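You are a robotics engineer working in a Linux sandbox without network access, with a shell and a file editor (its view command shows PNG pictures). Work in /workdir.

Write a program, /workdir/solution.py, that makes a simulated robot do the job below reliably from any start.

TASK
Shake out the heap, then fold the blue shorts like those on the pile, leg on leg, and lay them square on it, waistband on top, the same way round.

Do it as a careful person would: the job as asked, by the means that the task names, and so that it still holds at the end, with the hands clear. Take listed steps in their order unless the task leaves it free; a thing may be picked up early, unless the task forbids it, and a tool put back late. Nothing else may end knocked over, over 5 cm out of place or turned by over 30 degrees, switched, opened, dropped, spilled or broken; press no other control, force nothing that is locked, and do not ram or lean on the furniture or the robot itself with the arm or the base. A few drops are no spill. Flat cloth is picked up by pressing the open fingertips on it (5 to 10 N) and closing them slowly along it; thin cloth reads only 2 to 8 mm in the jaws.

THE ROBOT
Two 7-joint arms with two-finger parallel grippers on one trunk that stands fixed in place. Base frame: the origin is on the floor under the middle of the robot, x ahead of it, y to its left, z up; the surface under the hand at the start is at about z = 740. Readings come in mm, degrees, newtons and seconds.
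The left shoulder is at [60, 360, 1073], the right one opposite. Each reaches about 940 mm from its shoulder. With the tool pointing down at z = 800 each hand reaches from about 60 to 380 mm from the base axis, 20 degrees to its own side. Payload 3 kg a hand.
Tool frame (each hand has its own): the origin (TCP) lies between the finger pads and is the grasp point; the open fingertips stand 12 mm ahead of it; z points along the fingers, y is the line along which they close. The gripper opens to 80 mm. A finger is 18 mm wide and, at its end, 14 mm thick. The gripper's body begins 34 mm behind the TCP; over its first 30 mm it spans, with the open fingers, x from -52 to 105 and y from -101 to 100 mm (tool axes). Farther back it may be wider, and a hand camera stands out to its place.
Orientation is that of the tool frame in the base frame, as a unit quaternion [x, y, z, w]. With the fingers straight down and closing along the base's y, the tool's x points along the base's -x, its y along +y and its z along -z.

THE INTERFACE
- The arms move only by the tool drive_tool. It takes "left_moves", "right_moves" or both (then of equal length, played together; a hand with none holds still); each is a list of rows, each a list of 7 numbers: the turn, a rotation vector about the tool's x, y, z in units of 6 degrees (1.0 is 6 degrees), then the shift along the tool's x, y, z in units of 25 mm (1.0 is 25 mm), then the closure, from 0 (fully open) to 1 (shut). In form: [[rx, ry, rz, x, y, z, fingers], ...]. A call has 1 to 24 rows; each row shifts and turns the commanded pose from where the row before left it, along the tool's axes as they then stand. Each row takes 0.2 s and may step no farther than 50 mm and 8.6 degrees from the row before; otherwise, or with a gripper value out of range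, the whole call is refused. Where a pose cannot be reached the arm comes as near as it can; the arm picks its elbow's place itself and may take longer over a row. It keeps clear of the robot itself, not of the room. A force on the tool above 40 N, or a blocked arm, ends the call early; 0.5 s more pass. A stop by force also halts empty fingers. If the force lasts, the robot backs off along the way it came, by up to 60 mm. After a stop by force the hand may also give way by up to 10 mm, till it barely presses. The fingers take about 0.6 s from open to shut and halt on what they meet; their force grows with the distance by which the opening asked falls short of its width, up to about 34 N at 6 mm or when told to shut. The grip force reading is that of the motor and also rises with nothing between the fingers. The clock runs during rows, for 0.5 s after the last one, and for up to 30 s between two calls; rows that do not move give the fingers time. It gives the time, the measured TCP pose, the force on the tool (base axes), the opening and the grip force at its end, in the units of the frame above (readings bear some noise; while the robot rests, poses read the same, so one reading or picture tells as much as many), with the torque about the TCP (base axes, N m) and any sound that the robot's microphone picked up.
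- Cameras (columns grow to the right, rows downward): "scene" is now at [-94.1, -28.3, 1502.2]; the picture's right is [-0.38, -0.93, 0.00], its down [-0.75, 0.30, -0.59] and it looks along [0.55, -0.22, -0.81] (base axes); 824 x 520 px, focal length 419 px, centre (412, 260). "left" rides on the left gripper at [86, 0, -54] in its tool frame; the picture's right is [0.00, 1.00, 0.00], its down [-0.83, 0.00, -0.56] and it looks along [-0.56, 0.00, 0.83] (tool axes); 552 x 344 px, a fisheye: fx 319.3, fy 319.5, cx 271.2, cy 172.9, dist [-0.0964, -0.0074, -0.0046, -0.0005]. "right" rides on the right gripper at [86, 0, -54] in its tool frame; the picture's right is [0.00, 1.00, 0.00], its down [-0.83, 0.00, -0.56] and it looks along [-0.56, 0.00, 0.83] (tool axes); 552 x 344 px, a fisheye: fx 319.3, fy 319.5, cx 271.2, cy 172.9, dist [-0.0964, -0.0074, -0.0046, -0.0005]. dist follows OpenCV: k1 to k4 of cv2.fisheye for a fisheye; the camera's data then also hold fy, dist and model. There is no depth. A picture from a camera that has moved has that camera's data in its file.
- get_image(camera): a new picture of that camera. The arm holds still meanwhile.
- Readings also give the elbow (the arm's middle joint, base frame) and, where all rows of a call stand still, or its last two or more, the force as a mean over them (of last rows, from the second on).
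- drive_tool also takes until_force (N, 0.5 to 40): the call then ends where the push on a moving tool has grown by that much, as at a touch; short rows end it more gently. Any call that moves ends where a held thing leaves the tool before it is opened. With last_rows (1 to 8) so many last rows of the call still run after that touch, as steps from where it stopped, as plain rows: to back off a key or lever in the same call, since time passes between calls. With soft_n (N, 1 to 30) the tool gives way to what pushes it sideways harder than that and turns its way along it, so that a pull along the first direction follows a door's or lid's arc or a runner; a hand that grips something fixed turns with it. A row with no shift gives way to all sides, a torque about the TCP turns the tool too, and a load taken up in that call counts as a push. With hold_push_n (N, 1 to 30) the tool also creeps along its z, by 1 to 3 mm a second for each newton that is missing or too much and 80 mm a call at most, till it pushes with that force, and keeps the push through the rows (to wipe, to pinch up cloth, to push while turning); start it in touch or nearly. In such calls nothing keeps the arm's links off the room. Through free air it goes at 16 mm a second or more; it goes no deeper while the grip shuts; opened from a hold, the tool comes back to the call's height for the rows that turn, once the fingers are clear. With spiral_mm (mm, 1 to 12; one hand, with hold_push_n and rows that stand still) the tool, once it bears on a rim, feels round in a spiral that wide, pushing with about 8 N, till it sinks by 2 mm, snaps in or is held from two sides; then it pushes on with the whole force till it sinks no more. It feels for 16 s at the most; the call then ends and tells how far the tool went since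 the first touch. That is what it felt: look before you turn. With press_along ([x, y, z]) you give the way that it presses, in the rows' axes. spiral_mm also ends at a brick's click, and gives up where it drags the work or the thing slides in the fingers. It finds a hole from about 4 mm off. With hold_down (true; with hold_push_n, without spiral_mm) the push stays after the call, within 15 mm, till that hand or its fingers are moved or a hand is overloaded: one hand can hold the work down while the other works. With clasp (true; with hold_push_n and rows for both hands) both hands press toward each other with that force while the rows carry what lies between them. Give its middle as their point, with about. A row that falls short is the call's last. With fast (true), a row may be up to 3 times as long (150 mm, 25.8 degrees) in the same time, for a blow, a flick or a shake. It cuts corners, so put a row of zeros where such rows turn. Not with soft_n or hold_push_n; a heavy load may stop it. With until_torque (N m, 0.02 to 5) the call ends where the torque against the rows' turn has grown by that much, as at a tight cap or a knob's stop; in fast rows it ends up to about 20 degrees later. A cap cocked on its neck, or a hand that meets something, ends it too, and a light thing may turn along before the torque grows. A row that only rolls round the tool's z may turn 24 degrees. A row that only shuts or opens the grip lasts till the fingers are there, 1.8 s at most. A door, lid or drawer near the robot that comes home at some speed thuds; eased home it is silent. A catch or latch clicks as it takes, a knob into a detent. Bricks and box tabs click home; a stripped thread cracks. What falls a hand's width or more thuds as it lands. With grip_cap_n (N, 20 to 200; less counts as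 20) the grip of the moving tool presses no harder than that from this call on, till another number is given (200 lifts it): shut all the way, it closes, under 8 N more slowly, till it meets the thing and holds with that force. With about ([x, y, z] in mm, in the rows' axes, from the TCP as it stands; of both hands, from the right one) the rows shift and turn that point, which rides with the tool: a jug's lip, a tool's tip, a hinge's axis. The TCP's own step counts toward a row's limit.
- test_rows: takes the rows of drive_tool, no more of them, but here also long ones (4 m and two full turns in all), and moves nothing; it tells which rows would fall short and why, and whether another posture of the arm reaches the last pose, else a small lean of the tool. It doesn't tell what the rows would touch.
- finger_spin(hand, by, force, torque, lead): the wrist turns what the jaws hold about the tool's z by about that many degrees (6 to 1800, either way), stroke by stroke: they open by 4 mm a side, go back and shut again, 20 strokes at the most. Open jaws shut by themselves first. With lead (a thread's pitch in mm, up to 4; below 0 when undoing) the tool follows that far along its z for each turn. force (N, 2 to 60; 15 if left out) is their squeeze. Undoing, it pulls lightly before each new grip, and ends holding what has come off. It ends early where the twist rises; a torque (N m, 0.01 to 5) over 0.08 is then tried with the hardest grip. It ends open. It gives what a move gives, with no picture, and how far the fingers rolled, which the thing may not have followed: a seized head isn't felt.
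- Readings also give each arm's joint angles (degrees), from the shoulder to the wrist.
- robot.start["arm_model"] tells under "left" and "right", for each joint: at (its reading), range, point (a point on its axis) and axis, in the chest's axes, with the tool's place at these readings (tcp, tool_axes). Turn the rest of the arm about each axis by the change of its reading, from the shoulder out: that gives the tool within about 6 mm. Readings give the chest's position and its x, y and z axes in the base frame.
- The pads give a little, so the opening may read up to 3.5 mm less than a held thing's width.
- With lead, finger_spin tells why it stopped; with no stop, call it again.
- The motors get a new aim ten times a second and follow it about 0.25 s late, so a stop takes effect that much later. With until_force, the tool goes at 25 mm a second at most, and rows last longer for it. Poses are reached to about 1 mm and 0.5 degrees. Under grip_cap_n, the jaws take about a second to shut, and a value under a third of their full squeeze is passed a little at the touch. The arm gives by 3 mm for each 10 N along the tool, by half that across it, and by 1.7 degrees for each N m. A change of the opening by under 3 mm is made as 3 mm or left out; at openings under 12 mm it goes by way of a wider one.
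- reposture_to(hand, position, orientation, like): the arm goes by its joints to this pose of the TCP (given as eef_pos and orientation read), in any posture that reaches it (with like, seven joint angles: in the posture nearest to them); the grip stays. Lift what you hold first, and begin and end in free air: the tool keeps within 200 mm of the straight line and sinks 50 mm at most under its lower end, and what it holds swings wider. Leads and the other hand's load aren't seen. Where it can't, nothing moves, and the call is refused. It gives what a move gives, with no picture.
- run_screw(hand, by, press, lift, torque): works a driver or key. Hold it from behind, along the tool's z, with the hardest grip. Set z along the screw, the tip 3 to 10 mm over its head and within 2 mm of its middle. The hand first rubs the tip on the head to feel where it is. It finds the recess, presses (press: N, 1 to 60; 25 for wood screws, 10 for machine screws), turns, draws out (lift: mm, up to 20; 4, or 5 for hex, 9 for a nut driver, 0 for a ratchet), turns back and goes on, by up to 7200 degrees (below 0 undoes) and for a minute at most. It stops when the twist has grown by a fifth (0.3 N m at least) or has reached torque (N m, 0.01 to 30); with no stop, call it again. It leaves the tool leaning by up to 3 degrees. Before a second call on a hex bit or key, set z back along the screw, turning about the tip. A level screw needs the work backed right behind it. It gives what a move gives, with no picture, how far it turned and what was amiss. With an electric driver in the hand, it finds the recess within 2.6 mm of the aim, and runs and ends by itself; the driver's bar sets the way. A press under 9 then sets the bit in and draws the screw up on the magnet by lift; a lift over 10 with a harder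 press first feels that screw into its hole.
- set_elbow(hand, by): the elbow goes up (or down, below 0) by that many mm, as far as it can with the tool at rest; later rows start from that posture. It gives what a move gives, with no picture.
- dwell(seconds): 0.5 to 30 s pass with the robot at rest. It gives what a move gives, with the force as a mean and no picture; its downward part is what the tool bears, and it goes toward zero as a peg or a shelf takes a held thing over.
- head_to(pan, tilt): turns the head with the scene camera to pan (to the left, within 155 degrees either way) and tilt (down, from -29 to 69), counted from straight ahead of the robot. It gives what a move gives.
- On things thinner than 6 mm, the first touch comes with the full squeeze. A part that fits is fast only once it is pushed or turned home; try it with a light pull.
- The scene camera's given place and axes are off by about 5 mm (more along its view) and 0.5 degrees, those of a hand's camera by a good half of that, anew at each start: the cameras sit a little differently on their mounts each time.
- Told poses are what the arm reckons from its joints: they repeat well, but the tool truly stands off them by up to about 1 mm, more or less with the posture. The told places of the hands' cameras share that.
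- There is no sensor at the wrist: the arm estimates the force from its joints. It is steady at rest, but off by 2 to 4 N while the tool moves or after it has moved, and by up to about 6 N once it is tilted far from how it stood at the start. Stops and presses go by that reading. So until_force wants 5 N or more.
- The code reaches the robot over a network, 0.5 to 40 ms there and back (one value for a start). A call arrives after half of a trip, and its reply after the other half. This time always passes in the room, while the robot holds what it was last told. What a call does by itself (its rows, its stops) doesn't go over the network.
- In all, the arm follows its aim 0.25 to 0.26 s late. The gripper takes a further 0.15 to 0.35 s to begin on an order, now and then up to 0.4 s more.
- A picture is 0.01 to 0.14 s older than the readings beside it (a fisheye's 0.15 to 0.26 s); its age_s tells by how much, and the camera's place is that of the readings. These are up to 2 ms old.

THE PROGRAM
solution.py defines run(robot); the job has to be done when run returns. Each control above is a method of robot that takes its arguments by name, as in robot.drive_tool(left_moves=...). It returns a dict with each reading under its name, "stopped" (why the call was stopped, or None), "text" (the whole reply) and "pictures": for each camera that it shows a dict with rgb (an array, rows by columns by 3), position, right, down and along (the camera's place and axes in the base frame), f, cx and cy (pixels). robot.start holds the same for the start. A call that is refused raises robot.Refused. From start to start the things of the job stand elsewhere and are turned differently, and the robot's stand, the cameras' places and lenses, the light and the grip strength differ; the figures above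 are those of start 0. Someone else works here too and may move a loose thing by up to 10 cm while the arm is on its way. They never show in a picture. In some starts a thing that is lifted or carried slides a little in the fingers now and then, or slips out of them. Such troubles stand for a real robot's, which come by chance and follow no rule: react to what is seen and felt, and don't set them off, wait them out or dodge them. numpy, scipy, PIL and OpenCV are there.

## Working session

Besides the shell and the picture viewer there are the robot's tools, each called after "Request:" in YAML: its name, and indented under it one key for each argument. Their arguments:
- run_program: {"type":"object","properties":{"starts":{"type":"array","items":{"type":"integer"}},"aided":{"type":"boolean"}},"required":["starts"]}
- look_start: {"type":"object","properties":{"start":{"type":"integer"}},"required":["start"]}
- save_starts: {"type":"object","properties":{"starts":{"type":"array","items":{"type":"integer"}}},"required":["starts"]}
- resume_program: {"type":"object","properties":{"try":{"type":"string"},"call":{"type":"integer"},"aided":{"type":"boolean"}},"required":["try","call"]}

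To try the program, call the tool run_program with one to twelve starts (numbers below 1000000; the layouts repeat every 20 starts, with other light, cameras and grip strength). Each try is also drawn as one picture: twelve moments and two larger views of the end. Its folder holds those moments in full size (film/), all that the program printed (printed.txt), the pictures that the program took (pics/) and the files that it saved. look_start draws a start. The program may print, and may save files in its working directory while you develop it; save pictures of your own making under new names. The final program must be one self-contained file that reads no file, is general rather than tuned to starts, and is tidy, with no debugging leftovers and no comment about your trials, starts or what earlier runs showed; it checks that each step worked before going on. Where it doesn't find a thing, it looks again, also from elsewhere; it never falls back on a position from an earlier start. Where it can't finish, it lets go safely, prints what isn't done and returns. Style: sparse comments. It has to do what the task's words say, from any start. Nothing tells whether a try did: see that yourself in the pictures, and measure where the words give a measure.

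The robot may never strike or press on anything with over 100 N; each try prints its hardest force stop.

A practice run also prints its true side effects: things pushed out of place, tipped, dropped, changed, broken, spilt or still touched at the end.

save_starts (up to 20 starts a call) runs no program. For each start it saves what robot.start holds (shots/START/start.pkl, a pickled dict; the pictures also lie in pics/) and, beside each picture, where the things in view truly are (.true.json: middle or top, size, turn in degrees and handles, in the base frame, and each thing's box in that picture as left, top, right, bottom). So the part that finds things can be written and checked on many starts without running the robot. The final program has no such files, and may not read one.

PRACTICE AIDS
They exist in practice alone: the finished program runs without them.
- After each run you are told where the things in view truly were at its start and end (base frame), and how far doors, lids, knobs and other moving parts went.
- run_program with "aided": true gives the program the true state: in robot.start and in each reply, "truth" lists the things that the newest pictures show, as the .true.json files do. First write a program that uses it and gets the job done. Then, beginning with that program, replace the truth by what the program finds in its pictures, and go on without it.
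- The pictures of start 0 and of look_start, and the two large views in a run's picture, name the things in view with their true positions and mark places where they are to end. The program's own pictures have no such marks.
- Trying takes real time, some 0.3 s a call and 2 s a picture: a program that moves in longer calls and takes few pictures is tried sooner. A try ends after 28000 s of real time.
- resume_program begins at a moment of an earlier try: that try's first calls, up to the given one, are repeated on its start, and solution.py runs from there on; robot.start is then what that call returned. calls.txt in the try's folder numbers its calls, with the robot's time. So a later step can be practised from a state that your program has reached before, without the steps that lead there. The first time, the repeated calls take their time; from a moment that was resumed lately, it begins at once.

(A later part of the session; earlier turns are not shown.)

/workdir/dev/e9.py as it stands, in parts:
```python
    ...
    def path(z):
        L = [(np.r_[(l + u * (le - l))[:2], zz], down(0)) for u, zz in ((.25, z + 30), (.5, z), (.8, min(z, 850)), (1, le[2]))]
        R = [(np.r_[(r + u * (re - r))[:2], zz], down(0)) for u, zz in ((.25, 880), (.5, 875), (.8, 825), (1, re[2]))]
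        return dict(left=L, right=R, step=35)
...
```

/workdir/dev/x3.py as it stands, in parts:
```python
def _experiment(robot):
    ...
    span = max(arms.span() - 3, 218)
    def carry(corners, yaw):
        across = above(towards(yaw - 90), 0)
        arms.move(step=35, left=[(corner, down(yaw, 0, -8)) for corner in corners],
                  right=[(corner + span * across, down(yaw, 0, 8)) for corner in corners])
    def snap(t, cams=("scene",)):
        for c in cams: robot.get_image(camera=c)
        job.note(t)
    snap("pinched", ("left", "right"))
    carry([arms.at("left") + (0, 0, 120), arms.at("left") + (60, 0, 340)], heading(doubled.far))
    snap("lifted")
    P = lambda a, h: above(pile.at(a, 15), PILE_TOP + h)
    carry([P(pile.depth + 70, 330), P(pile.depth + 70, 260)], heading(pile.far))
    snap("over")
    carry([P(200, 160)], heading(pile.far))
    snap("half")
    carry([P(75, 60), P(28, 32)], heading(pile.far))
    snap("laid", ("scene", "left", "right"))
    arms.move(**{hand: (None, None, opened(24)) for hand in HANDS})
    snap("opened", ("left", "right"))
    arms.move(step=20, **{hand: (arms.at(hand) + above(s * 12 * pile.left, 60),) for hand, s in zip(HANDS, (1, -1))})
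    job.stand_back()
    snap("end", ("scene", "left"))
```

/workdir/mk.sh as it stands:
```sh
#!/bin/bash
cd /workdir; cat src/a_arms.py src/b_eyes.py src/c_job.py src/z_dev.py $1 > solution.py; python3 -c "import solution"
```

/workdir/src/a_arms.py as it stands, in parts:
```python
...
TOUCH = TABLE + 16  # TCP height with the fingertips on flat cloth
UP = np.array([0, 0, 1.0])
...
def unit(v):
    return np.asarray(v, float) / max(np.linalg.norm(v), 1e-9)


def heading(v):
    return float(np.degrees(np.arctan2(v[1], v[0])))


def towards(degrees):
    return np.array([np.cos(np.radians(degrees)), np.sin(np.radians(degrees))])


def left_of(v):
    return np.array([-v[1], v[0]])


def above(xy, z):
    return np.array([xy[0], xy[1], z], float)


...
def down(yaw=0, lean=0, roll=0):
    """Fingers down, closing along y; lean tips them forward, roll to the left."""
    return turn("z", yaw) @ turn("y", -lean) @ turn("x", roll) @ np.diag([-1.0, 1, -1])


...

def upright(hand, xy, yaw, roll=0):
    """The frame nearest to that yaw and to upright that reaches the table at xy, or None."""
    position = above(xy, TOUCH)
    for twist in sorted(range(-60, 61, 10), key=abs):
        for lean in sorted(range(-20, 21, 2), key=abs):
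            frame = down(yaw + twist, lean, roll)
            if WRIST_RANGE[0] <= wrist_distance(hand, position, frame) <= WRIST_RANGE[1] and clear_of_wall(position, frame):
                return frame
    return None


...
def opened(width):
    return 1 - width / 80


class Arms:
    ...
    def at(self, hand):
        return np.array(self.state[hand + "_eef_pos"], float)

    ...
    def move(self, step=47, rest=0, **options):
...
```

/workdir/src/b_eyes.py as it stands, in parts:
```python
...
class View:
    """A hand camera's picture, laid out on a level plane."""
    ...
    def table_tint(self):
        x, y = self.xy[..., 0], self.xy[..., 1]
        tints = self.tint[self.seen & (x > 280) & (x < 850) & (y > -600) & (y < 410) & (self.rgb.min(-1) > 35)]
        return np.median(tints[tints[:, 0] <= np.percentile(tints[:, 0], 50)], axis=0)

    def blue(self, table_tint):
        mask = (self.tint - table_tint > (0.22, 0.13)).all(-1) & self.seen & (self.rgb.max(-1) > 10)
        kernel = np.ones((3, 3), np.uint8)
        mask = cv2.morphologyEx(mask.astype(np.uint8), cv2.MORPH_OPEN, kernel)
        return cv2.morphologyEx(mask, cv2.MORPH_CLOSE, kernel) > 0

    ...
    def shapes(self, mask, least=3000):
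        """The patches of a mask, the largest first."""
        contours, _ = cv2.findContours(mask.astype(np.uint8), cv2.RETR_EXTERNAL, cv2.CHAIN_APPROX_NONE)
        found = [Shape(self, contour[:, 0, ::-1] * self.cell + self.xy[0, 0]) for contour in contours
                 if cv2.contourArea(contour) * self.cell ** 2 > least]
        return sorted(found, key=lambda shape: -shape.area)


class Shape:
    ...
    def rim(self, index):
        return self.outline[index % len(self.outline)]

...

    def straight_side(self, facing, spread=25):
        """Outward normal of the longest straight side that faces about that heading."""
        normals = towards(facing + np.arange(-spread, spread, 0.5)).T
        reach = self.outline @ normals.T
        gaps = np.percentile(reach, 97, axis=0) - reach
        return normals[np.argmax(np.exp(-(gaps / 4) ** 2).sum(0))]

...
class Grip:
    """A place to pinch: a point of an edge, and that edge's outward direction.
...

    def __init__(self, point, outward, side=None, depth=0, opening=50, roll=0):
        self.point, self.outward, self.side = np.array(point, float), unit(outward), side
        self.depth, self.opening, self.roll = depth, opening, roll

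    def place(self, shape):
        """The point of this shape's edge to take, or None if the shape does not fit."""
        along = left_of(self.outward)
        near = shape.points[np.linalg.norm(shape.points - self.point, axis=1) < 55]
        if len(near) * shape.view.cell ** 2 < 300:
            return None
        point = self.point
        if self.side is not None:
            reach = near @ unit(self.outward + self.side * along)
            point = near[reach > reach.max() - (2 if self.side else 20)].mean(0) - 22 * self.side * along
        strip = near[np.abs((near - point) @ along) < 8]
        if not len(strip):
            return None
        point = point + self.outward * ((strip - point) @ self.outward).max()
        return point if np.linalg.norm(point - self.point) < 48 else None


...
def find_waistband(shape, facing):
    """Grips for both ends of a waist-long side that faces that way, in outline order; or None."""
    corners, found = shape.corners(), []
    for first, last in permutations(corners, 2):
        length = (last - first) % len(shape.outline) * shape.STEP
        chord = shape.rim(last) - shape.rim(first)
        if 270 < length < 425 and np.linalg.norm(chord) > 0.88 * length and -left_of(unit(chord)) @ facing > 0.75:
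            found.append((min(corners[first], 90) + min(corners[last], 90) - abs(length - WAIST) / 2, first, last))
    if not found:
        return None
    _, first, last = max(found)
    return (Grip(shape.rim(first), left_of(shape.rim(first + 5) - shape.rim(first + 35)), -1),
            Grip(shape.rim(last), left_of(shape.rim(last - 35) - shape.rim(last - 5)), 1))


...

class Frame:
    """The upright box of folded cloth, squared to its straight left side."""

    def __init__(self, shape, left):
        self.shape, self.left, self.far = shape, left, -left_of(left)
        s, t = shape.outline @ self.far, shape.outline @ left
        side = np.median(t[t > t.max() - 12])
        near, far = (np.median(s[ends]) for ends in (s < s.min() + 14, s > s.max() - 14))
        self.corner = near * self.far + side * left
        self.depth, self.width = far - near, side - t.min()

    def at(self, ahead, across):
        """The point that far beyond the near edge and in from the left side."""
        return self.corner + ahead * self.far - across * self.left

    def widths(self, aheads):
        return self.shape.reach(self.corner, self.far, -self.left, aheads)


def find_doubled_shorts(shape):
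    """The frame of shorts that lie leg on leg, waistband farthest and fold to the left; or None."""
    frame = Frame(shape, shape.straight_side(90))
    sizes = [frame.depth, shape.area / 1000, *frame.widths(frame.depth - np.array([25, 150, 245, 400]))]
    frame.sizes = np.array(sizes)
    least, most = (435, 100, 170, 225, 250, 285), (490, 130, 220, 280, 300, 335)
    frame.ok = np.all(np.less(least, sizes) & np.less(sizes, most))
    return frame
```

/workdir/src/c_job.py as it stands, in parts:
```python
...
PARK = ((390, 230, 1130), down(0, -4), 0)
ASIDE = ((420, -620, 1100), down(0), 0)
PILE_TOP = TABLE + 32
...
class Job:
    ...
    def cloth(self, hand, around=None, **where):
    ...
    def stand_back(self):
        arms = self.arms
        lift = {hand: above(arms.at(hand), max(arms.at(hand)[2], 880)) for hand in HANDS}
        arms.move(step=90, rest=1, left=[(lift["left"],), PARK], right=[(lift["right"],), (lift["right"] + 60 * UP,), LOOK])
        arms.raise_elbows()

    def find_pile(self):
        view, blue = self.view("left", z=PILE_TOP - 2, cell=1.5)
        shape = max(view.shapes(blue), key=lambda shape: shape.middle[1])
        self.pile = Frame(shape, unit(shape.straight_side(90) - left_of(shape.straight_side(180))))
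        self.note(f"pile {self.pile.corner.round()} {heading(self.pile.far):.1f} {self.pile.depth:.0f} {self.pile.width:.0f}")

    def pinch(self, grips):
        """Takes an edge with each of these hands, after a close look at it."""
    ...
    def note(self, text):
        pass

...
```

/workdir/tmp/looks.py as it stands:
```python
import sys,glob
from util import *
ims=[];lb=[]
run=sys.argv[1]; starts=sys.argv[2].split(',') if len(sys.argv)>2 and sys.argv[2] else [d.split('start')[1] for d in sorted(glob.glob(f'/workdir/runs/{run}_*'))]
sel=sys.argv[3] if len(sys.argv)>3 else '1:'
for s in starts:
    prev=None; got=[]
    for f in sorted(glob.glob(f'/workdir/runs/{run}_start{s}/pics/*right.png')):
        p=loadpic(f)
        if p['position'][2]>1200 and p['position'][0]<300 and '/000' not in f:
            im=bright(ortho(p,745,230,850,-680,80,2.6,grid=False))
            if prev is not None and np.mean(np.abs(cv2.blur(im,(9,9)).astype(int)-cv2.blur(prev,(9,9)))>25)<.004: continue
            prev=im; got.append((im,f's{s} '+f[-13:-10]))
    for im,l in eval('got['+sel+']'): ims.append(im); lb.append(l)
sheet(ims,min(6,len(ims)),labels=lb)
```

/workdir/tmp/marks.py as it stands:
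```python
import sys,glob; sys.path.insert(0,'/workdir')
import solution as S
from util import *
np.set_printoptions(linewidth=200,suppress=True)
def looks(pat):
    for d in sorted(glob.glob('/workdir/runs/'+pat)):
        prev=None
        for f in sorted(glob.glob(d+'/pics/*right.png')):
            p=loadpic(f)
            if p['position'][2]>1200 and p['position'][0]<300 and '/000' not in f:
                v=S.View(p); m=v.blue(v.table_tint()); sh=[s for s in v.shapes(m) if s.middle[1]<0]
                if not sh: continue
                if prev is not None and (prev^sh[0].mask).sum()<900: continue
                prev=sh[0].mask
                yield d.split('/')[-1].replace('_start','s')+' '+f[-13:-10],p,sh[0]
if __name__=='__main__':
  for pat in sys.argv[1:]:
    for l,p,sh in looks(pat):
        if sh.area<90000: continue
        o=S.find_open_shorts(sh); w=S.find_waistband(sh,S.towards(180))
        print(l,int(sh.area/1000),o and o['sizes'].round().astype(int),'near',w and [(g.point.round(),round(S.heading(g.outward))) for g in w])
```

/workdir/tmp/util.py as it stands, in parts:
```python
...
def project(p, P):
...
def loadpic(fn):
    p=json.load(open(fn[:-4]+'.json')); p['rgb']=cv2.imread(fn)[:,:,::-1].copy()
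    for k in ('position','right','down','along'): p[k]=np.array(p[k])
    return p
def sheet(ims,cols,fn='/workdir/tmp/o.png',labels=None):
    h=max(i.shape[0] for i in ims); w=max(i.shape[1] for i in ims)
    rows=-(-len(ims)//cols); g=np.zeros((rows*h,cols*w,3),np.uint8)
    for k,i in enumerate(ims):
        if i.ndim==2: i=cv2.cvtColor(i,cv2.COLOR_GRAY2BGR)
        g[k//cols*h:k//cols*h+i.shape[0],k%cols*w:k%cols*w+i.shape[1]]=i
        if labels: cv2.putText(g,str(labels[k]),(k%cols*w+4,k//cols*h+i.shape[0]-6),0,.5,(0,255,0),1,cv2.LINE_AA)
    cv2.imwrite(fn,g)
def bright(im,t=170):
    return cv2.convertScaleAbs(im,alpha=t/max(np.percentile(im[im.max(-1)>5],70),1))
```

```bash
cd /workdir/tmp; cat > seq.py <<'E'
import sys,glob
from util import *
d=glob.glob(f'/workdir/runs/{sys.argv[1]}_*')[0]
fs=[f for f in sorted(glob.glob(d+'/pics/*.png'))]
fs=eval('fs['+(sys.argv[2] if len(sys.argv)>2 else ':')+']')
ims=[]
for f in fs:
    im=bright(cv2.imread(f),140)
    if 'scene' in f: im=cv2.resize(im[30:400,130:724],(552,344))
    ims.append(cv2.resize(im,None,fx=.8,fy=.8,interpolation=cv2.INTER_AREA))
sheet(ims,4,labels=[f.split('/')[-1] for f in fs])
E
python3 seq.py 020 -12:; sed -E 's/ t=[0-9]+//; s/ [LR]=.*//' ../runs/020*/log.txt | cut -c1-200
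```

```text
pile [434. 320.] -6.0 264 300 n=1 L[389 228 1132] w79.8 F[-1 -0 -2] R[322 -299 1251] w79.9 F[-0 0 -1] | [315 -424 761] [309 -433 752] [762 -309 751] [756 -311 766] o0.47 top778
pinch n=11 L[542 -136 755] w44.0 F[-5 6 10] R[529 -366 755] w57.8 F[-1 -2 9] | [315 -424 761] [309 -433 752] [762 -309 751] [756 -311 766] o0.47 top778
pinch n=12 L[542 -141 756] w4.1 F[1 -6 10] R[529 -362 756] w4.3 F[0 8 9] | [320 -423 762] [308 -431 752] [762 -308 752] [754 -310 765] o0.46 top772
pinched n=14 L[542 -141 756] w4.1 F[1 -6 10] R[529 -362 756] w4.3 F[0 8 9] | [320 -423 762] [308 -431 752] [762 -308 752] [754 -310 765] o0.46 top772
lifted n=16 L[603 -142 1086] w3.8 F[-2 -5 -3] R[593 -360 1090] w3.9 F[-1 3 -2] | [572 -418 901] [586 -423 884] [604 -296 868] [669 -287 880] o0.14 top1099
over n=18 L[762 269 1032] w3.8 F[-0 -2 -0] R[742 52 1034] w3.9 F[0 3 -1] | [699 -1 844] [710 -8 826] [759 117 812] [821 124 824] o0.14 top1045
half n=20 L[632 284 932] w3.8 F[1 -6 -1] R[610 66 932] w3.9 F[1 4 1] | [608 6 773] [633 9 741] [704 124 780] [737 141 748] o0.18 top944
laid n=24 L[461 301 804] w3.8 F[2 -3 -1] R[438 84 805] w3.9 F[3 4 0] | [582 3 775] [599 -5 772] [655 130 783] [681 141 785] o0.29 top817
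opened n=27 L[462 300 804] w23.8 F[0 1 -2] R[438 86 805] w23.9 F[1 -0 -0] | [583 3 774] [600 -5 772] [655 130 783] [682 141 784] o0.29 top814
end n=33 L[391 230 1130] w79.9 F[1 1 -1] R[322 -298 1253] w79.7 F[0 -0 1] | [583 3 774] [600 -5 772] [655 130 783] [682 141 784] o0.29 top814
```

View /workdir/tmp/o.png

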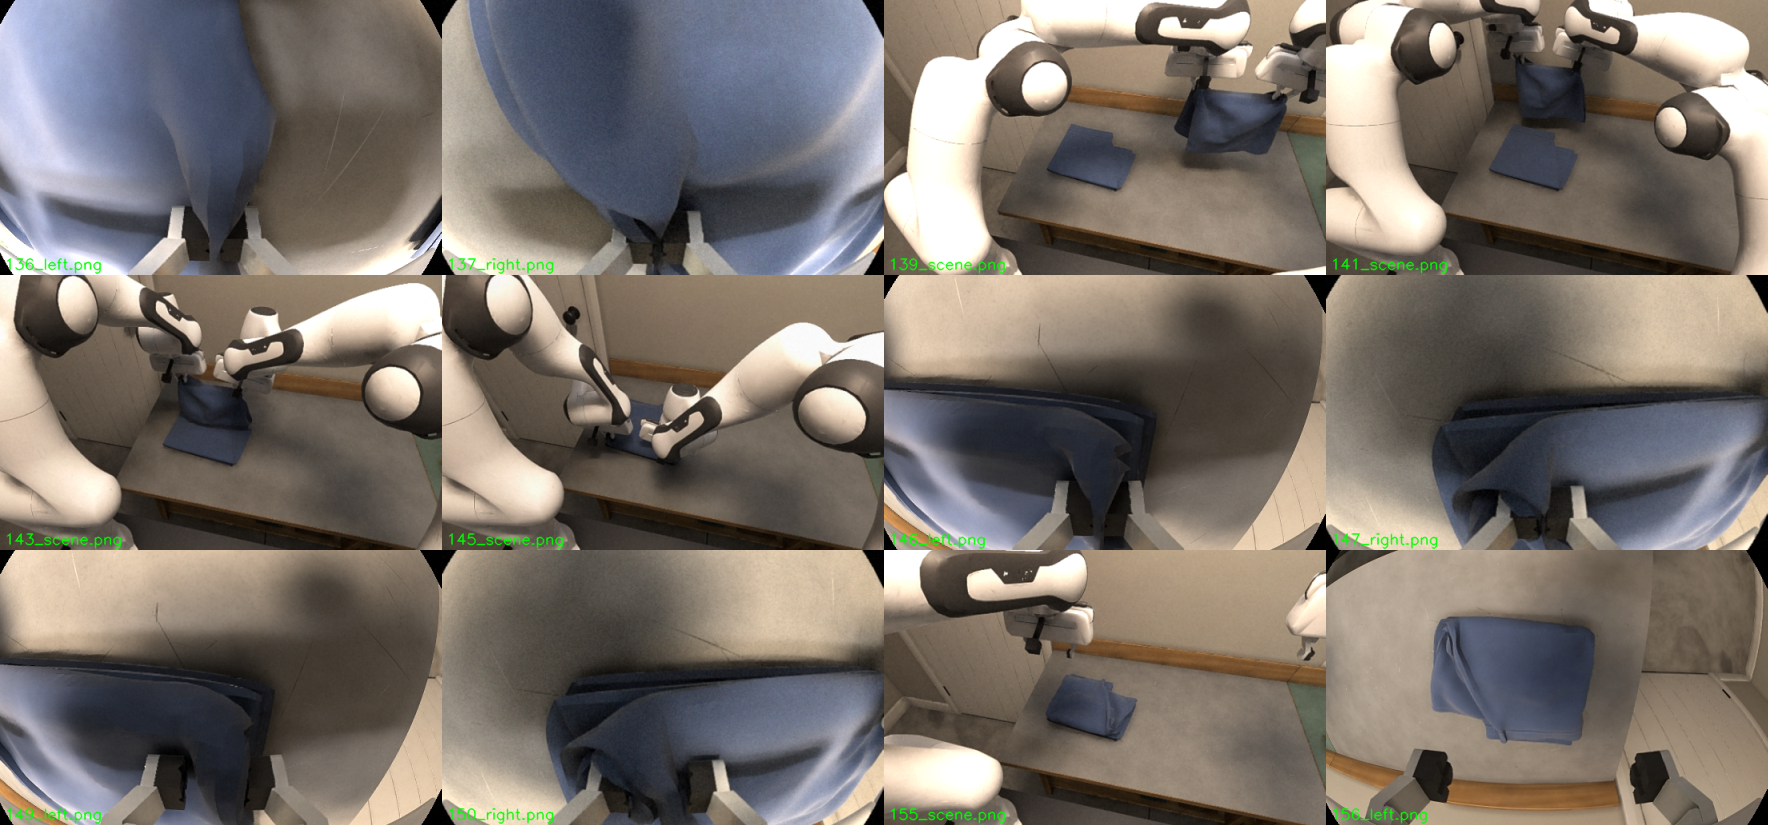

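```bash
cd /workdir; python3 - <<'E'
s=open('dev/x3.py').read()
i=s.index('    snap("pinched"')
s=s[:i]+'''    carry([arms.at("left") + (0, 0, 120), arms.at("left") + (60, 0, 340)], heading(doubled.far))
    job.note("lifted")
    P = lambda a, h: above(pile.at(a, 16), PILE_TOP + h)
    carry([P(pile.depth + 70, 330), P(pile.depth + 70, 260), P(75, 60), P(24, 28)], heading(pile.far))
    job.note("laid")
    arms.move(right=(None, None, opened(16)))
    arms.move(step=10, right=(arms.at("right") + above(-65 * pile.left, -2),))
    snap("swept", ("right",))
    arms.move(right=(arms.at("right") + 100 * UP,))
    arms.move(left=(None, None, opened(20)))
    arms.move(step=6, left=(arms.at("left") + above(14 * pile.left, 0),))
    arms.move(step=20, left=(arms.at("left") + above(10 * pile.left, 50),))
    job.stand_back()
    snap("end", ("scene", "left"))
    mid = pile.at(130, 150)
    arms.move(step=90, right=ASIDE)
    arms.move(step=90, left=(above(mid - 60 * pile.far, 930), down(180 + heading(pile.far), 10)), rest=1) if 0 else None
    arms.move(step=90, left=(above(mid + 190 * pile.left, 900), down(-90 + heading(pile.far), 55)), rest=1) if 0 else None
'''
open('dev/x4.py','w').write(s)
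E
./mk.sh dev/x4.py; cat > tmp/ends2.py <<'E'
import sys,glob,re
from util import *
ims=[];lb=[]
for pat in sys.argv[1:]:
  for d in sorted(glob.glob(f'/workdir/runs/{pat}*'),key=lambda d:(d.split('_')[0],int(d.split('start')[1]))):
    log=open(d+'/log.txt').read()
    if '\nend ' not in log: continue
    fs=[f for f in sorted(glob.glob(d+'/pics/*left.png'))]
    p=[p for p in map(loadpic,fs[-3:]) if p['position'][2]>1100 and p['position'][1]>100][-1]
    m=re.findall(r'pile \[\s*(\S+?)\.?\s+(\S+?)\.?\] (\S+) (\S+) (\S+)',log)[-1]
    c=np.array([float(m[0]),float(m[1])]); a=np.radians(float(m[2])); far=np.array([np.cos(a),np.sin(a)]); left=np.array([-far[1],far[0]])
    S=1.05; A,B=np.meshgrid(np.arange(320,-45,-S),np.arange(-50,350,S),indexing='ij')
    uv=project(p,np.dstack([c+A[...,None]*far-B[...,None]*left,np.full(A.shape,782)])).astype(np.float32)
    im=cv2.remap(np.ascontiguousarray(p['rgb'][:,:,::-1]),uv[...,0],uv[...,1],cv2.INTER_CUBIC)
    im=cv2.convertScaleAbs(im,alpha=165/np.median(im[100:250,100:250,0]))
    P=lambda a,b:(int((b+50)/S),int((320-a)/S))
    cv2.rectangle(im,P(-2,-3),P(276,314),(0,0,255),1)
    top=re.findall(r'\nend .*top(\d+)',log)
    ims.append(im); lb.append(d.split('/')[-1]+' '+(top[-1] if top else ''))
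sheet(ims,min(4 if len(ims)<9 else 5,len(ims)),labels=lb)
E
```

```text
(no output)
```

Request:
resume_program:
  try: "018_start13"
  call: 96
  aided: true

```text
start 13: the program ran to its end; ended at 211 s after 28 calls; force stops 0; side effects: none; picture: runs/021_start13/film.png
truly, at the start (base frame, mm): blue work shorts middle [437.0, -156.0, 774.0], its own corners (two of the hem, then the upper outer ends) [[416.0, -112.0, 741.0], [405.0, -224.0, 741.0], [399.0, -234.0, 766.0], [399.0, -117.0, 762.0]], the middle of its top edge [438.0, -239.0, 784.0], 18% lying open; folded work shorts middle [560.0, 153.0, 764.0], turned -95.0 degrees; folded work shorts middle [549.0, 155.0, 748.0], turned -96.0 degrees
truly, at the end (base frame, mm): blue work shorts middle [534.0, 185.0, 783.0], its own corners (two of the hem, then the upper outer ends) [[583.0, 2.0, 773.0], [599.0, -3.0, 776.0], [672.0, 130.0, 783.0], [678.0, 145.0, 794.0]], the middle of its top edge [666.0, 314.0, 768.0], 30% lying open; folded work shorts middle [560.0, 153.0, 764.0], turned -95.0 degrees; folded work shorts middle [549.0, 155.0, 748.0], turned -96.0 degrees
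```

```bash
cd /workdir/tmp; python3 ends2.py 018_start13 020 021; sed -E 's/ t=[0-9]+//; s/ [LR]=.*//' ../runs/021*/log.txt | tail -4 | cut -c1-200
```

```text
lifted n=13 L[603 -141 1086] w3.8 F[-1 -4 -1] R[591 -358 1090] w3.9 F[1 3 -2] | [569 -414 899] [584 -418 881] [610 -295 866] [679 -287 882] o0.15 top1099
laid n=15 L[456 301 801] w3.8 F[2 -4 0] R[434 83 801] w3.9 F[3 4 2] | [583 2 774] [598 -3 777] [673 130 783] [679 143 794] o0.29 top813
swept n=18 L[456 302 801] w3.8 F[1 -1 1] R[426 17 799] w16.0 F[-1 0 1] | [583 2 773] [599 -3 775] [672 131 784] [679 144 794] o0.29 top813
end n=27 L[391 228 1130] w79.9 F[-0 1 0] R[318 -298 1251] w79.7 F[0 1 0] | [583 2 773] [599 -3 776] [672 130 783] [678 145 794] o0.3 top809
```

View /workdir/tmp/o.png

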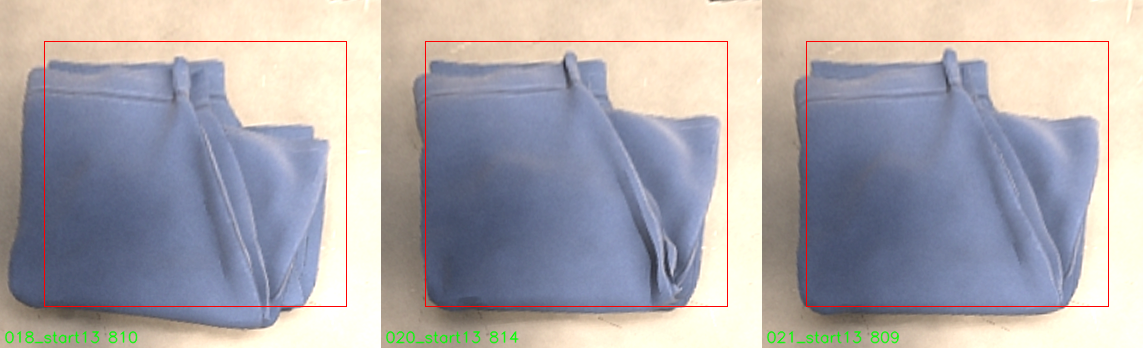

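```bash
cd /workdir; cat > dev/x5.py <<'E'

def _experiment(robot):
    job = Job(robot); arms = job.arms
    job.find_pile(); pile = job.pile
    doubled = find_doubled_shorts(job.cloth("right"))
    ahead = doubled.depth - (pile.depth - 2)
    job.pinch({"left": Grip(doubled.at(ahead, 0), doubled.left, depth=10, opening=44, roll=-4),
               "right": Grip(doubled.at(ahead, doubled.widths([ahead])[0]), -doubled.left, depth=19, opening=58, roll=4)})
    span = max(arms.span() - 3, 218)
    def carry(corners, yaw):
        across = above(towards(yaw - 90), 0)
        arms.move(step=35, left=[(corner, down(yaw, 0, -8)) for corner in corners],
                  right=[(corner + span * across, down(yaw, 0, 8)) for corner in corners])
    def snap(t, cams=("scene",)):
        for c in cams: robot.get_image(camera=c)
        job.note(t)
    def side():
        arms.move(step=90, right=[(above(pile.at(130, 420), 950), down(heading(pile.left), 30), 0), (above(pile.at(130, 400), 840), down(heading(pile.left), 48))], rest=1)
        snap("side", ("right",))
    carry([arms.at("left") + (0, 0, 120), arms.at("left") + (60, 0, 340)], heading(doubled.far))
    job.note("lifted")
    P = lambda a, h: above(pile.at(a, 22), PILE_TOP + h)
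    carry([P(pile.depth + 70, 330), P(pile.depth + 70, 260), P(75, 60), P(30, 28)], heading(pile.far))
    job.note("laid")
    arms.move(right=(None, None, opened(16)))
    arms.move(step=10, right=(arms.at("right") + above(-65 * pile.left, -2),))
    arms.move(right=(arms.at("right") + 100 * UP,))
    arms.move(left=(None, None, opened(20)))
    arms.move(step=6, left=(arms.at("left") + above(14 * pile.left, 0),))
    arms.move(step=20, left=(arms.at("left") + above(10 * pile.left, 50),))
    arms.move(step=90, left=[(arms.at("left") + 80 * UP,), PARK], rest=1)
    snap("mid", ("left",))
    side()
    arms.move(right=(arms.at("right") + 120 * UP, down(heading(pile.far)), opened(60)))
    for a, b in ((20, 65), (20, 200), (90, 230), (150, 240), (245, 130)):
        f = down(heading(pile.far))
        arms.move(right=[(above(pile.at(a, b), 835), f), (above(pile.at(a, b), 797),)], rest=1)
        job.note("pat")
        arms.move(right=(above(pile.at(a, b), 835), f))
    arms.move(right=(arms.at("right") + 100 * UP,))
    side()
    snap("end", ("left",))
E
./mk.sh dev/x5.py
```

```text
(no output)
```

Request:
resume_program:
  try: "018_start13"
  call: 96
  aided: true

```text
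start 13: the program ran to its end; ended at 222 s after 39 calls; force stops 0; side effects: none; picture: runs/022_start13/film.png
truly, at the start (base frame, mm): blue work shorts middle [437.0, -156.0, 774.0], its own corners (two of the hem, then the upper outer ends) [[416.0, -112.0, 741.0], [405.0, -224.0, 741.0], [399.0, -234.0, 766.0], [399.0, -117.0, 762.0]], the middle of its top edge [438.0, -239.0, 784.0], 18% lying open; folded work shorts middle [560.0, 153.0, 764.0], turned -95.0 degrees; folded work shorts middle [549.0, 155.0, 748.0], turned -96.0 degrees
truly, at the end (base frame, mm): blue work shorts middle [540.0, 183.0, 782.0], its own corners (two of the hem, then the upper outer ends) [[551.0, 1.0, 773.0], [583.0, -6.0, 782.0], [703.0, 129.0, 784.0], [700.0, 138.0, 796.0]], the middle of its top edge [707.0, 314.0, 784.0], 32% lying open; folded work shorts middle [560.0, 153.0, 764.0], turned -95.0 degrees; folded work shorts middle [549.0, 155.0, 748.0], turned -96.0 degrees
```

```bash
cd /workdir/tmp; sed -E 's/ t=[0-9]+//; s/ [LR]=.*//; s/L\[.*R\[/R[/' ../runs/022*/log.txt | tail -12 | cut -c1-200; python3 - <<'E'
import glob
from util import *
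fs=sorted(glob.glob('/workdir/runs/022*/pics/*.png'))[-4:]
ims=[]
for f in fs:
    im=bright(cv2.imread(f),170)
    ims.append(cv2.resize(im[50:250,140:420] if 'left' in f else im[40:280,100:436],(672,480),interpolation=cv2.INTER_CUBIC))
sheet(ims,2,labels=[f[-13:] for f in fs])
E
```

```text
pinch n=11 R[509 -367 756] w4.1 F[-2 10 9] | [321 -422 762] [308 -431 752] [762 -308 752] [753 -312 763] o0.46 top771
lifted n=12 R[570 -364 1091] w3.9 F[-1 4 -3] | [536 -419 934] [562 -418 910] [591 -288 848] [619 -285 864] o0.15 top1102
laid n=14 R[439 72 802] w3.9 F[2 6 2] | [551 1 774] [582 -6 785] [703 128 783] [701 136 797] o0.31 top815
mid n=22 R[431 6 899] w16.0 F[-0 -1 -0] | [551 1 773] [583 -6 783] [703 129 784] [700 138 797] o0.32 top811
side n=24 R[522 -92 840] w79.8 F[2 -3 0] | [551 1 773] [583 -6 783] [703 129 784] [700 138 797] o0.32 top811
pat n=26 R[444 253 798] w59.8 F[1 0 1] | [551 1 773] [583 -6 783] [703 129 784] [700 138 797] o0.32 top807
pat n=28 R[433 118 798] w59.8 F[-2 -0 1] | [551 1 773] [583 -6 783] [703 129 784] [700 138 797] o0.32 top809
pat n=30 R[500 82 797] w59.8 F[-0 -2 0] | [551 1 773] [583 -6 783] [703 129 784] [700 138 797] o0.32 top809
pat n=32 R[558 66 798] w59.8 F[1 -2 1] | [551 1 773] [583 -6 781] [702 128 784] [699 138 797] o0.32 top809
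pat n=34 R[663 164 796] w59.9 F[-0 0 -0] | [551 1 773] [583 -6 782] [702 129 785] [698 136 795] o0.32 top809
side n=38 R[521 -92 841] w79.8 F[1 -2 1] | [551 1 773] [583 -6 782] [703 129 784] [700 138 796] o0.32 top809
end n=39 R[521 -92 841] w79.8 F[1 -2 1] | [551 1 773] [583 -6 782] [703 129 784] [700 138 796] o0.32 top809
```

View /workdir/tmp/o.png

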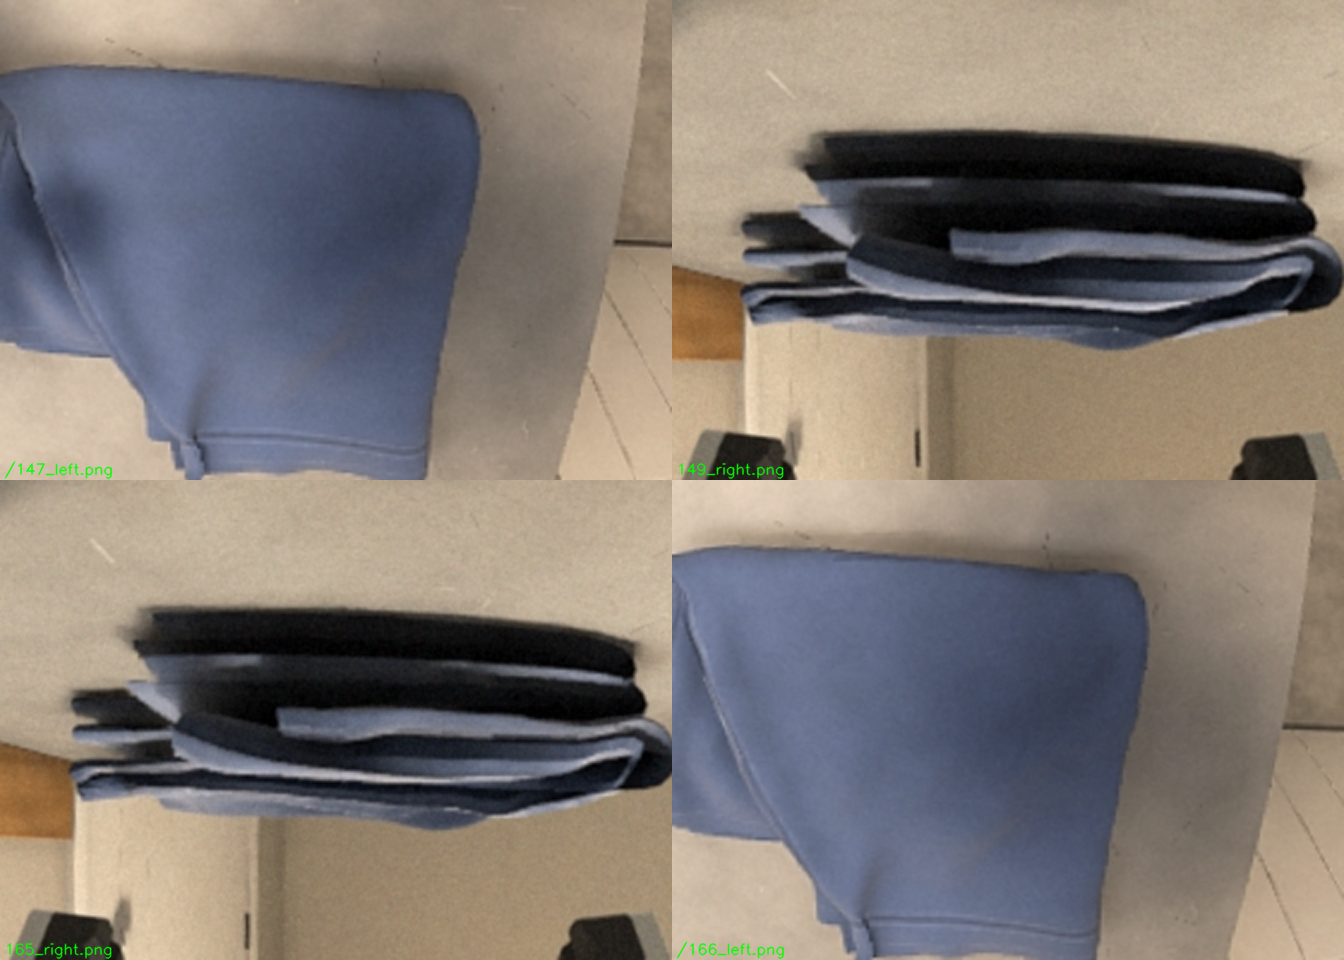

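```bash
cd /workdir/tmp; python3 ends2.py 022; cp o.png o2.png; python3 looks.py 018 1,7,10 '1:'; python3 -c "
import cv2,numpy as np
a=cv2.imread('o.png');b=cv2.imread('o2.png'); b=cv2.resize(b,None,fx=.68,fy=.68)
a=np.vstack([a,np.zeros((0,a.shape[1],3),np.uint8)]) if a[-100:,-250:].max()==0 else np.vstack([a,np.zeros((240,a.shape[1],3),np.uint8)])
a[-b.shape[0]:,-b.shape[1]:]=b; cv2.imwrite('o.png',a)"; grep -h "note" ../runs/018_start7/log.txt | grep -v "as was asked" | cut -c1-250 | head -5;  grep SETBACK ../runs/018_start7/log.txt | head -1 | cut -c1-200
```

```text
   note t=100.2 ['left hand out of reach, approached as far as the arm can: row 3 (row 3: the arm would meet the other arm; short by 13.0 mm and 0.0 degrees)']
   note t=114.0 ['left hand out of reach, approached as far as the arm can: row 3 (row 3: the arm would meet the other arm; short by 25.0 mm and 0.0 degrees)']
   note t=127.4 ['left hand out of reach, approached as far as the arm can: row 3 (row 3: the arm would meet the other arm; short by 25.0 mm and 0.0 degrees)']
   note t=252.9 ['stopped in row 3 (right hand): the held thing left the tool; the commanded pose is now the measured one']
SETBACK the left hand fell short goal [364 -223 759] [367 -429 759] t=100 n=58 L[364 -223 784] w50.4 F[-1 0 0] R[367 -429 770] w49.7 F[1 -1 2] | [779 -19 765] [763 -509 761] [359 -453 750] [360 -195 7
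```

View /workdir/tmp/o.png

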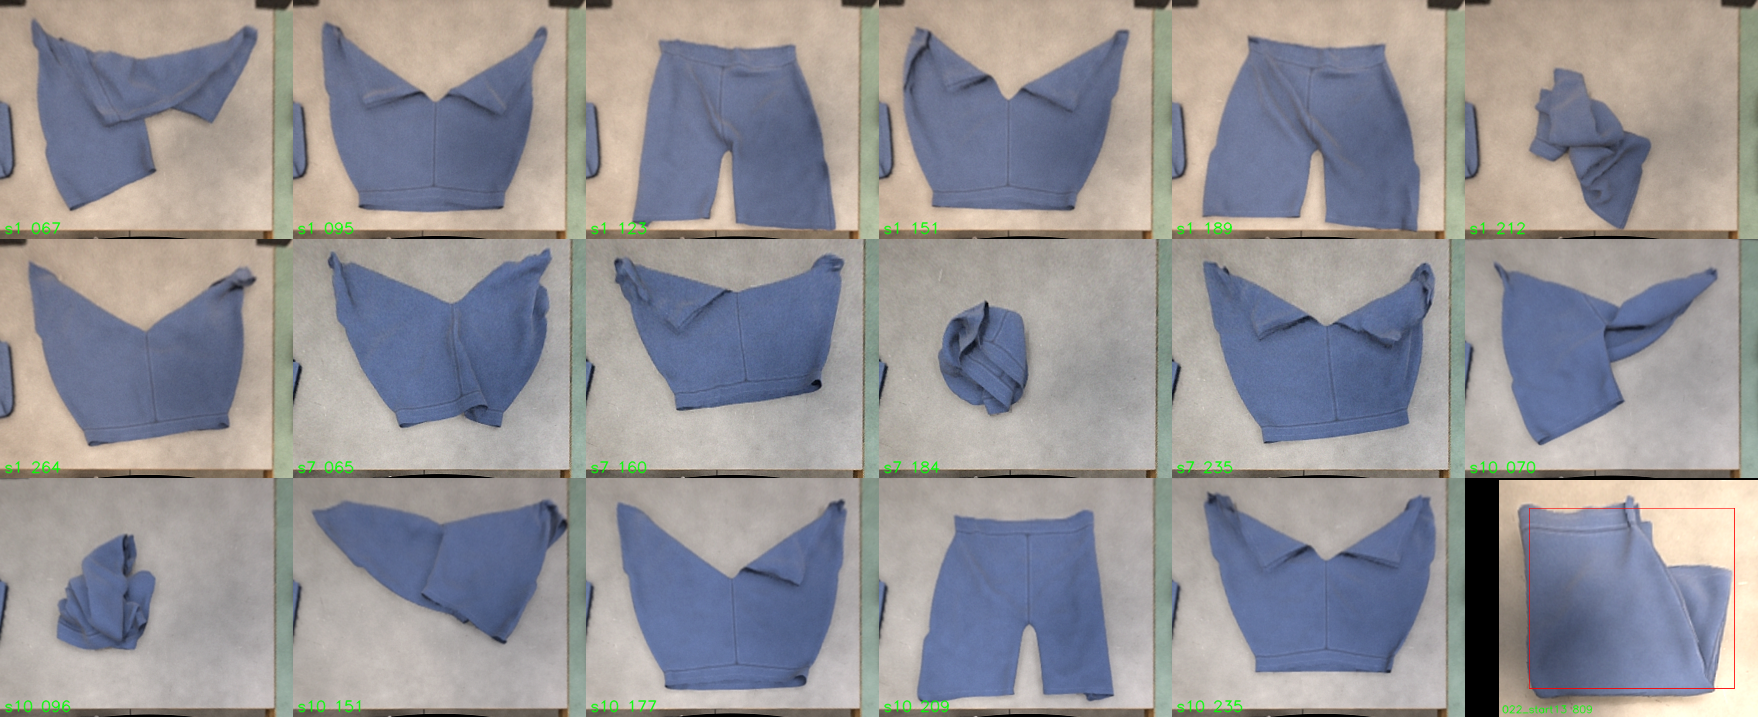

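```bash
cd /workdir/src && python3 - <<'E'
a=open('a_arms.py').read()
a=a.replace('''def upright(hand, xy, yaw, roll=0):
    """The frame nearest to that yaw and to upright that reaches the table at xy, or None."""
    position = above(xy, TOUCH)
    for twist in sorted(range(-60, 61, 10), key=abs):
        for lean in sorted(range(-20, 21, 2), key=abs):
            frame = down(yaw + twist, lean, roll)
''','''def pinch_frame(hand, xy, yaw, lean, roll):
    """The frame nearest to that yaw and lean that reaches the table at xy, or None."""
    position = above(xy, TOUCH)
    for twist in sorted(range(-60, 61, 10), key=abs):
        for tilt in sorted(range(-20, 21, 2), key=lambda tilt: abs(tilt - lean)):
            frame = down(yaw + twist, tilt, roll)
''')
open('a_arms.py','w').write(a)

b=open('b_eyes.py').read()
b=b.replace('''    def straight_side(self, facing, spread=25):
        """Outward normal of the longest straight side that faces about that heading."""
        normals = towards(facing + np.arange(-spread, spread, 0.5)).T
        reach = self.outline @ normals.T
''','''    def straight_side(self, facing, where=slice(None)):
        """Outward normal of the longest straight side that faces about that heading."""
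        normals = towards(facing + np.arange(-25, 25, 0.5)).T
        reach = self.outline[where] @ normals.T
''')
b=b.replace('''    def __init__(self, point, outward, side=None, depth=0, opening=50, roll=0):
        self.point, self.outward, self.side = np.array(point, float), unit(outward), side
        self.depth, self.opening, self.roll = depth, opening, roll
''','''    def __init__(self, point, outward, side=None, depth=0, opening=50, lean=0, roll=0, inset=22):
        self.point, self.outward, self.side = np.array(point, float), unit(outward), side
        self.depth, self.opening, self.lean, self.roll, self.inset = depth, opening, lean, roll, inset
''')
b=b.replace("- 22 * self.side * along","- self.inset * self.side * along")
b=b.replace('''    return (Grip(shape.rim(first), left_of(shape.rim(first + 5) - shape.rim(first + 35)), -1),
            Grip(shape.rim(last), left_of(shape.rim(last - 35) - shape.rim(last - 5)), 1))
''','''    lean = 14 if np.linalg.norm(shape.rim(last) - shape.rim(first)) < 300 else 0  # keeps the wrists apart
    return (Grip(shape.rim(first), left_of(shape.rim(first + 5) - shape.rim(first + 35)), -1, lean=lean, inset=15),
            Grip(shape.rim(last), left_of(shape.rim(last - 35) - shape.rim(last - 5)), 1, lean=lean, inset=15))
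''')
i=b.index("class Frame:")
b=b[:i]+'''class Frame:
    """The box of folded cloth, squared to its straight left side."""

    def __init__(self, shape, left):
        self.shape, self.left, self.far = shape, left, -left_of(left)
        t = shape.outline @ left
        side = np.median(t[t > t.max() - 12])
        steps = np.arange(60, 150, 10)
        far, near = (way * np.median(shape.reach(side * left, -left, way * self.far, steps)) for way in (1, -1))
        self.corner = near * self.far + side * left
        self.depth, self.width = far - near, side - t.min()

    def at(self, ahead, across):
        """The point that far beyond the near edge and in from the left side."""
        return self.corner + ahead * self.far - across * self.left

    def widths(self, aheads):
        return self.shape.reach(self.corner, self.far, -self.left, aheads)

    def bends(self, aheads):
        """How far the left side strays from its line."""
        return np.abs(self.shape.reach(self.corner, self.far, self.left, aheads))


def find_folded_shorts(shape):
    """The frame of the pile's outline, or None."""
    part = shape.outline[:, 1] > shape.outline[:, 1].max() - 270
    frame = Frame(shape, unit(shape.straight_side(90, part) - left_of(shape.straight_side(180, part))))
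    straight = frame.bends(np.arange(25, frame.depth - 20, 10)).max(initial=0) < 9
    return frame if straight and 245 < frame.depth < 285 and frame.width > 280 else None


def find_doubled_shorts(shape):
    """The frame of shorts that lie leg on leg, waistband farthest and fold to the left; or None."""
    seat = np.abs(shape.outline[:, 0] - shape.outline[:, 0].max() + 165) < 135
    frame = Frame(shape, shape.straight_side(90, seat))
    sizes = [frame.depth, shape.area / 1000, *frame.widths(frame.depth - np.array([25, 150, 245, 400])),
             frame.bends(frame.depth - np.arange(30, 270, 10)).max()]
    frame.sizes = np.array(sizes)
    least, most = (435, 100, 165, 225, 250, 292, -1), (490, 130, 220, 280, 300, 335, 14)
    frame.ok = np.all(np.less(least, sizes) & np.less(sizes, most))
    return frame
'''
open('b_eyes.py','w').write(b)
E
cd /workdir; ./mk.sh; cd tmp; python3 - <<'E'
import sys,glob; sys.path.insert(0,'/workdir')
from marks import *
for l,p,sh in looks('018_*'):
    if 105000<sh.area<130000:
        f=S.find_doubled_shorts(sh); print(l,f.sizes.round().astype(int),f.ok,round(S.heading(f.far),1),f.at(f.depth,0).round())
import re
for d in sorted(glob.glob('/workdir/runs/01[78]_*')):
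    f=sorted(glob.glob(d+'/pics/*left.png'))[1]; p=loadpic(f)
    v=S.View(p,z=770,cell=1.5); sh=max(v.shapes(v.blue(v.table_tint())),key=lambda s:s.middle[1])
    fr=S.find_folded_shorts(sh)
    tr=json.load(open(f'/workdir/shots/{d.split("start")[1]}/pics/000_scene.true.json')) if 0 else None
    print(d[-11:],open(d+'/log.txt').readline()[5:31],'|',fr and (fr.corner.round(),round(S.heading(fr.far),1),round(fr.depth),round(fr.width),fr.bends(np.arange(25,fr.depth-20,10)).max().round(1)))
E
```

```text
018s0 146 [458 120 202 242 275 318  10] True 2.0 [751. -85.]
018s13 120 [468 116 176 239 266 314   2] True -3.0 [ 772. -133.]
018s14 207 [474 123 190 242 274 318   4] True -0.0 [747. -88.]
018s2 152 [462 120 191 248 279 321   3] True -0.5 [ 740. -101.]
018s3 148 [467 123 201 246 274 325   8] True 2.5 [753. -96.]
018s5 181 [462 121 192 249 277 314   3] True 4.0 [745. -89.]
/017_start0 [416. 380.] 0.7 260 295 t= | (array([417., 380.]), 0.7, 260, 295, np.float64(1.5))
/017_start1 [336. 324.] 9.7 264 300 t= | (array([336., 324.]), 9.7, 265, 300, np.float64(1.7))
017_start10 [404. 378.] -4.3 265 301 t | (array([404., 378.]), -4.3, 265, 301, np.float64(1.2))
017_start13 [435. 320.] -6.3 264 299 t | (array([433., 319.]), -6.0, 265, 299, np.float64(0.9))
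017_start14 [394. 335.] 7.7 268 303 t= | (array([393., 335.]), 7.7, 269, 303, np.float64(1.3))
017_start18 [438. 316.] -8.3 261 296 t | (array([437., 316.]), -8.3, 261, 296, np.float64(2.1))
/017_start2 [341. 323.] 12.3 263 298 t | (array([341., 323.]), 12.3, 264, 298, np.float64(1.9))
/017_start3 [399. 388.] 3.8 263 299 t= | (array([399., 388.]), 3.8, 263, 299, np.float64(1.4))
/017_start4 [334. 328.] 10.8 268 303 t | (array([333., 329.]), 10.5, 269, 303, np.float64(1.7))
/017_start5 [348. 314.] -3.8 268 304 t | (array([348., 314.]), -3.8, 268, 304, np.float64(1.6))
/017_start7 [381. 392.] -8.3 269 305 t | (array([381., 392.]), -8.3, 270, 305, np.float64(1.1))
/017_start8 [425. 335.] -2.7 262 296 t | (array([425., 335.]), -2.7, 263, 296, np.float64(1.3))
/018_start0 [416. 380.] 0.7 259 295 t= | (array([416., 380.]), 0.7, 260, 295, np.float64(1.3))
/018_start1 [336. 324.] 9.7 264 299 t= | (array([336., 324.]), 9.7, 265, 299, np.float64(1.6))
018_start10 [404. 377.] -4.3 265 301 t | (array([403., 377.]), -4.3, 266, 301, np.float64(1.0))
018_start13 [434. 319.] -6.0 264 299 t | (array([434., 319.]), -6.0, 265, 299, np.float64(1.1))
018_start14 [394. 334.] 7.7 268 303 t= | (array([394., 334.]), 7.7, 269, 303, np.float64(1.4))
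/018_start2 [341. 323.] 12.3 263 297 t | (array([341., 323.]), 12.3, 264, 297, np.float64(1.1))
/018_start3 [399. 388.] 3.5 263 299 t= | (array([399., 388.]), 3.5, 264, 299, np.float64(1.3))
/018_start4 [334. 328.] 10.8 268 302 t | (array([334., 328.]), 10.5, 268, 302, np.float64(2.2))
/018_start5 [348. 314.] -3.8 267 303 t | (array([348., 314.]), -3.8, 268, 303, np.float64(1.7))
/018_start7 [381. 392.] -8.3 269 305 t | (array([380., 392.]), -8.3, 270, 305, np.float64(1.1))
```

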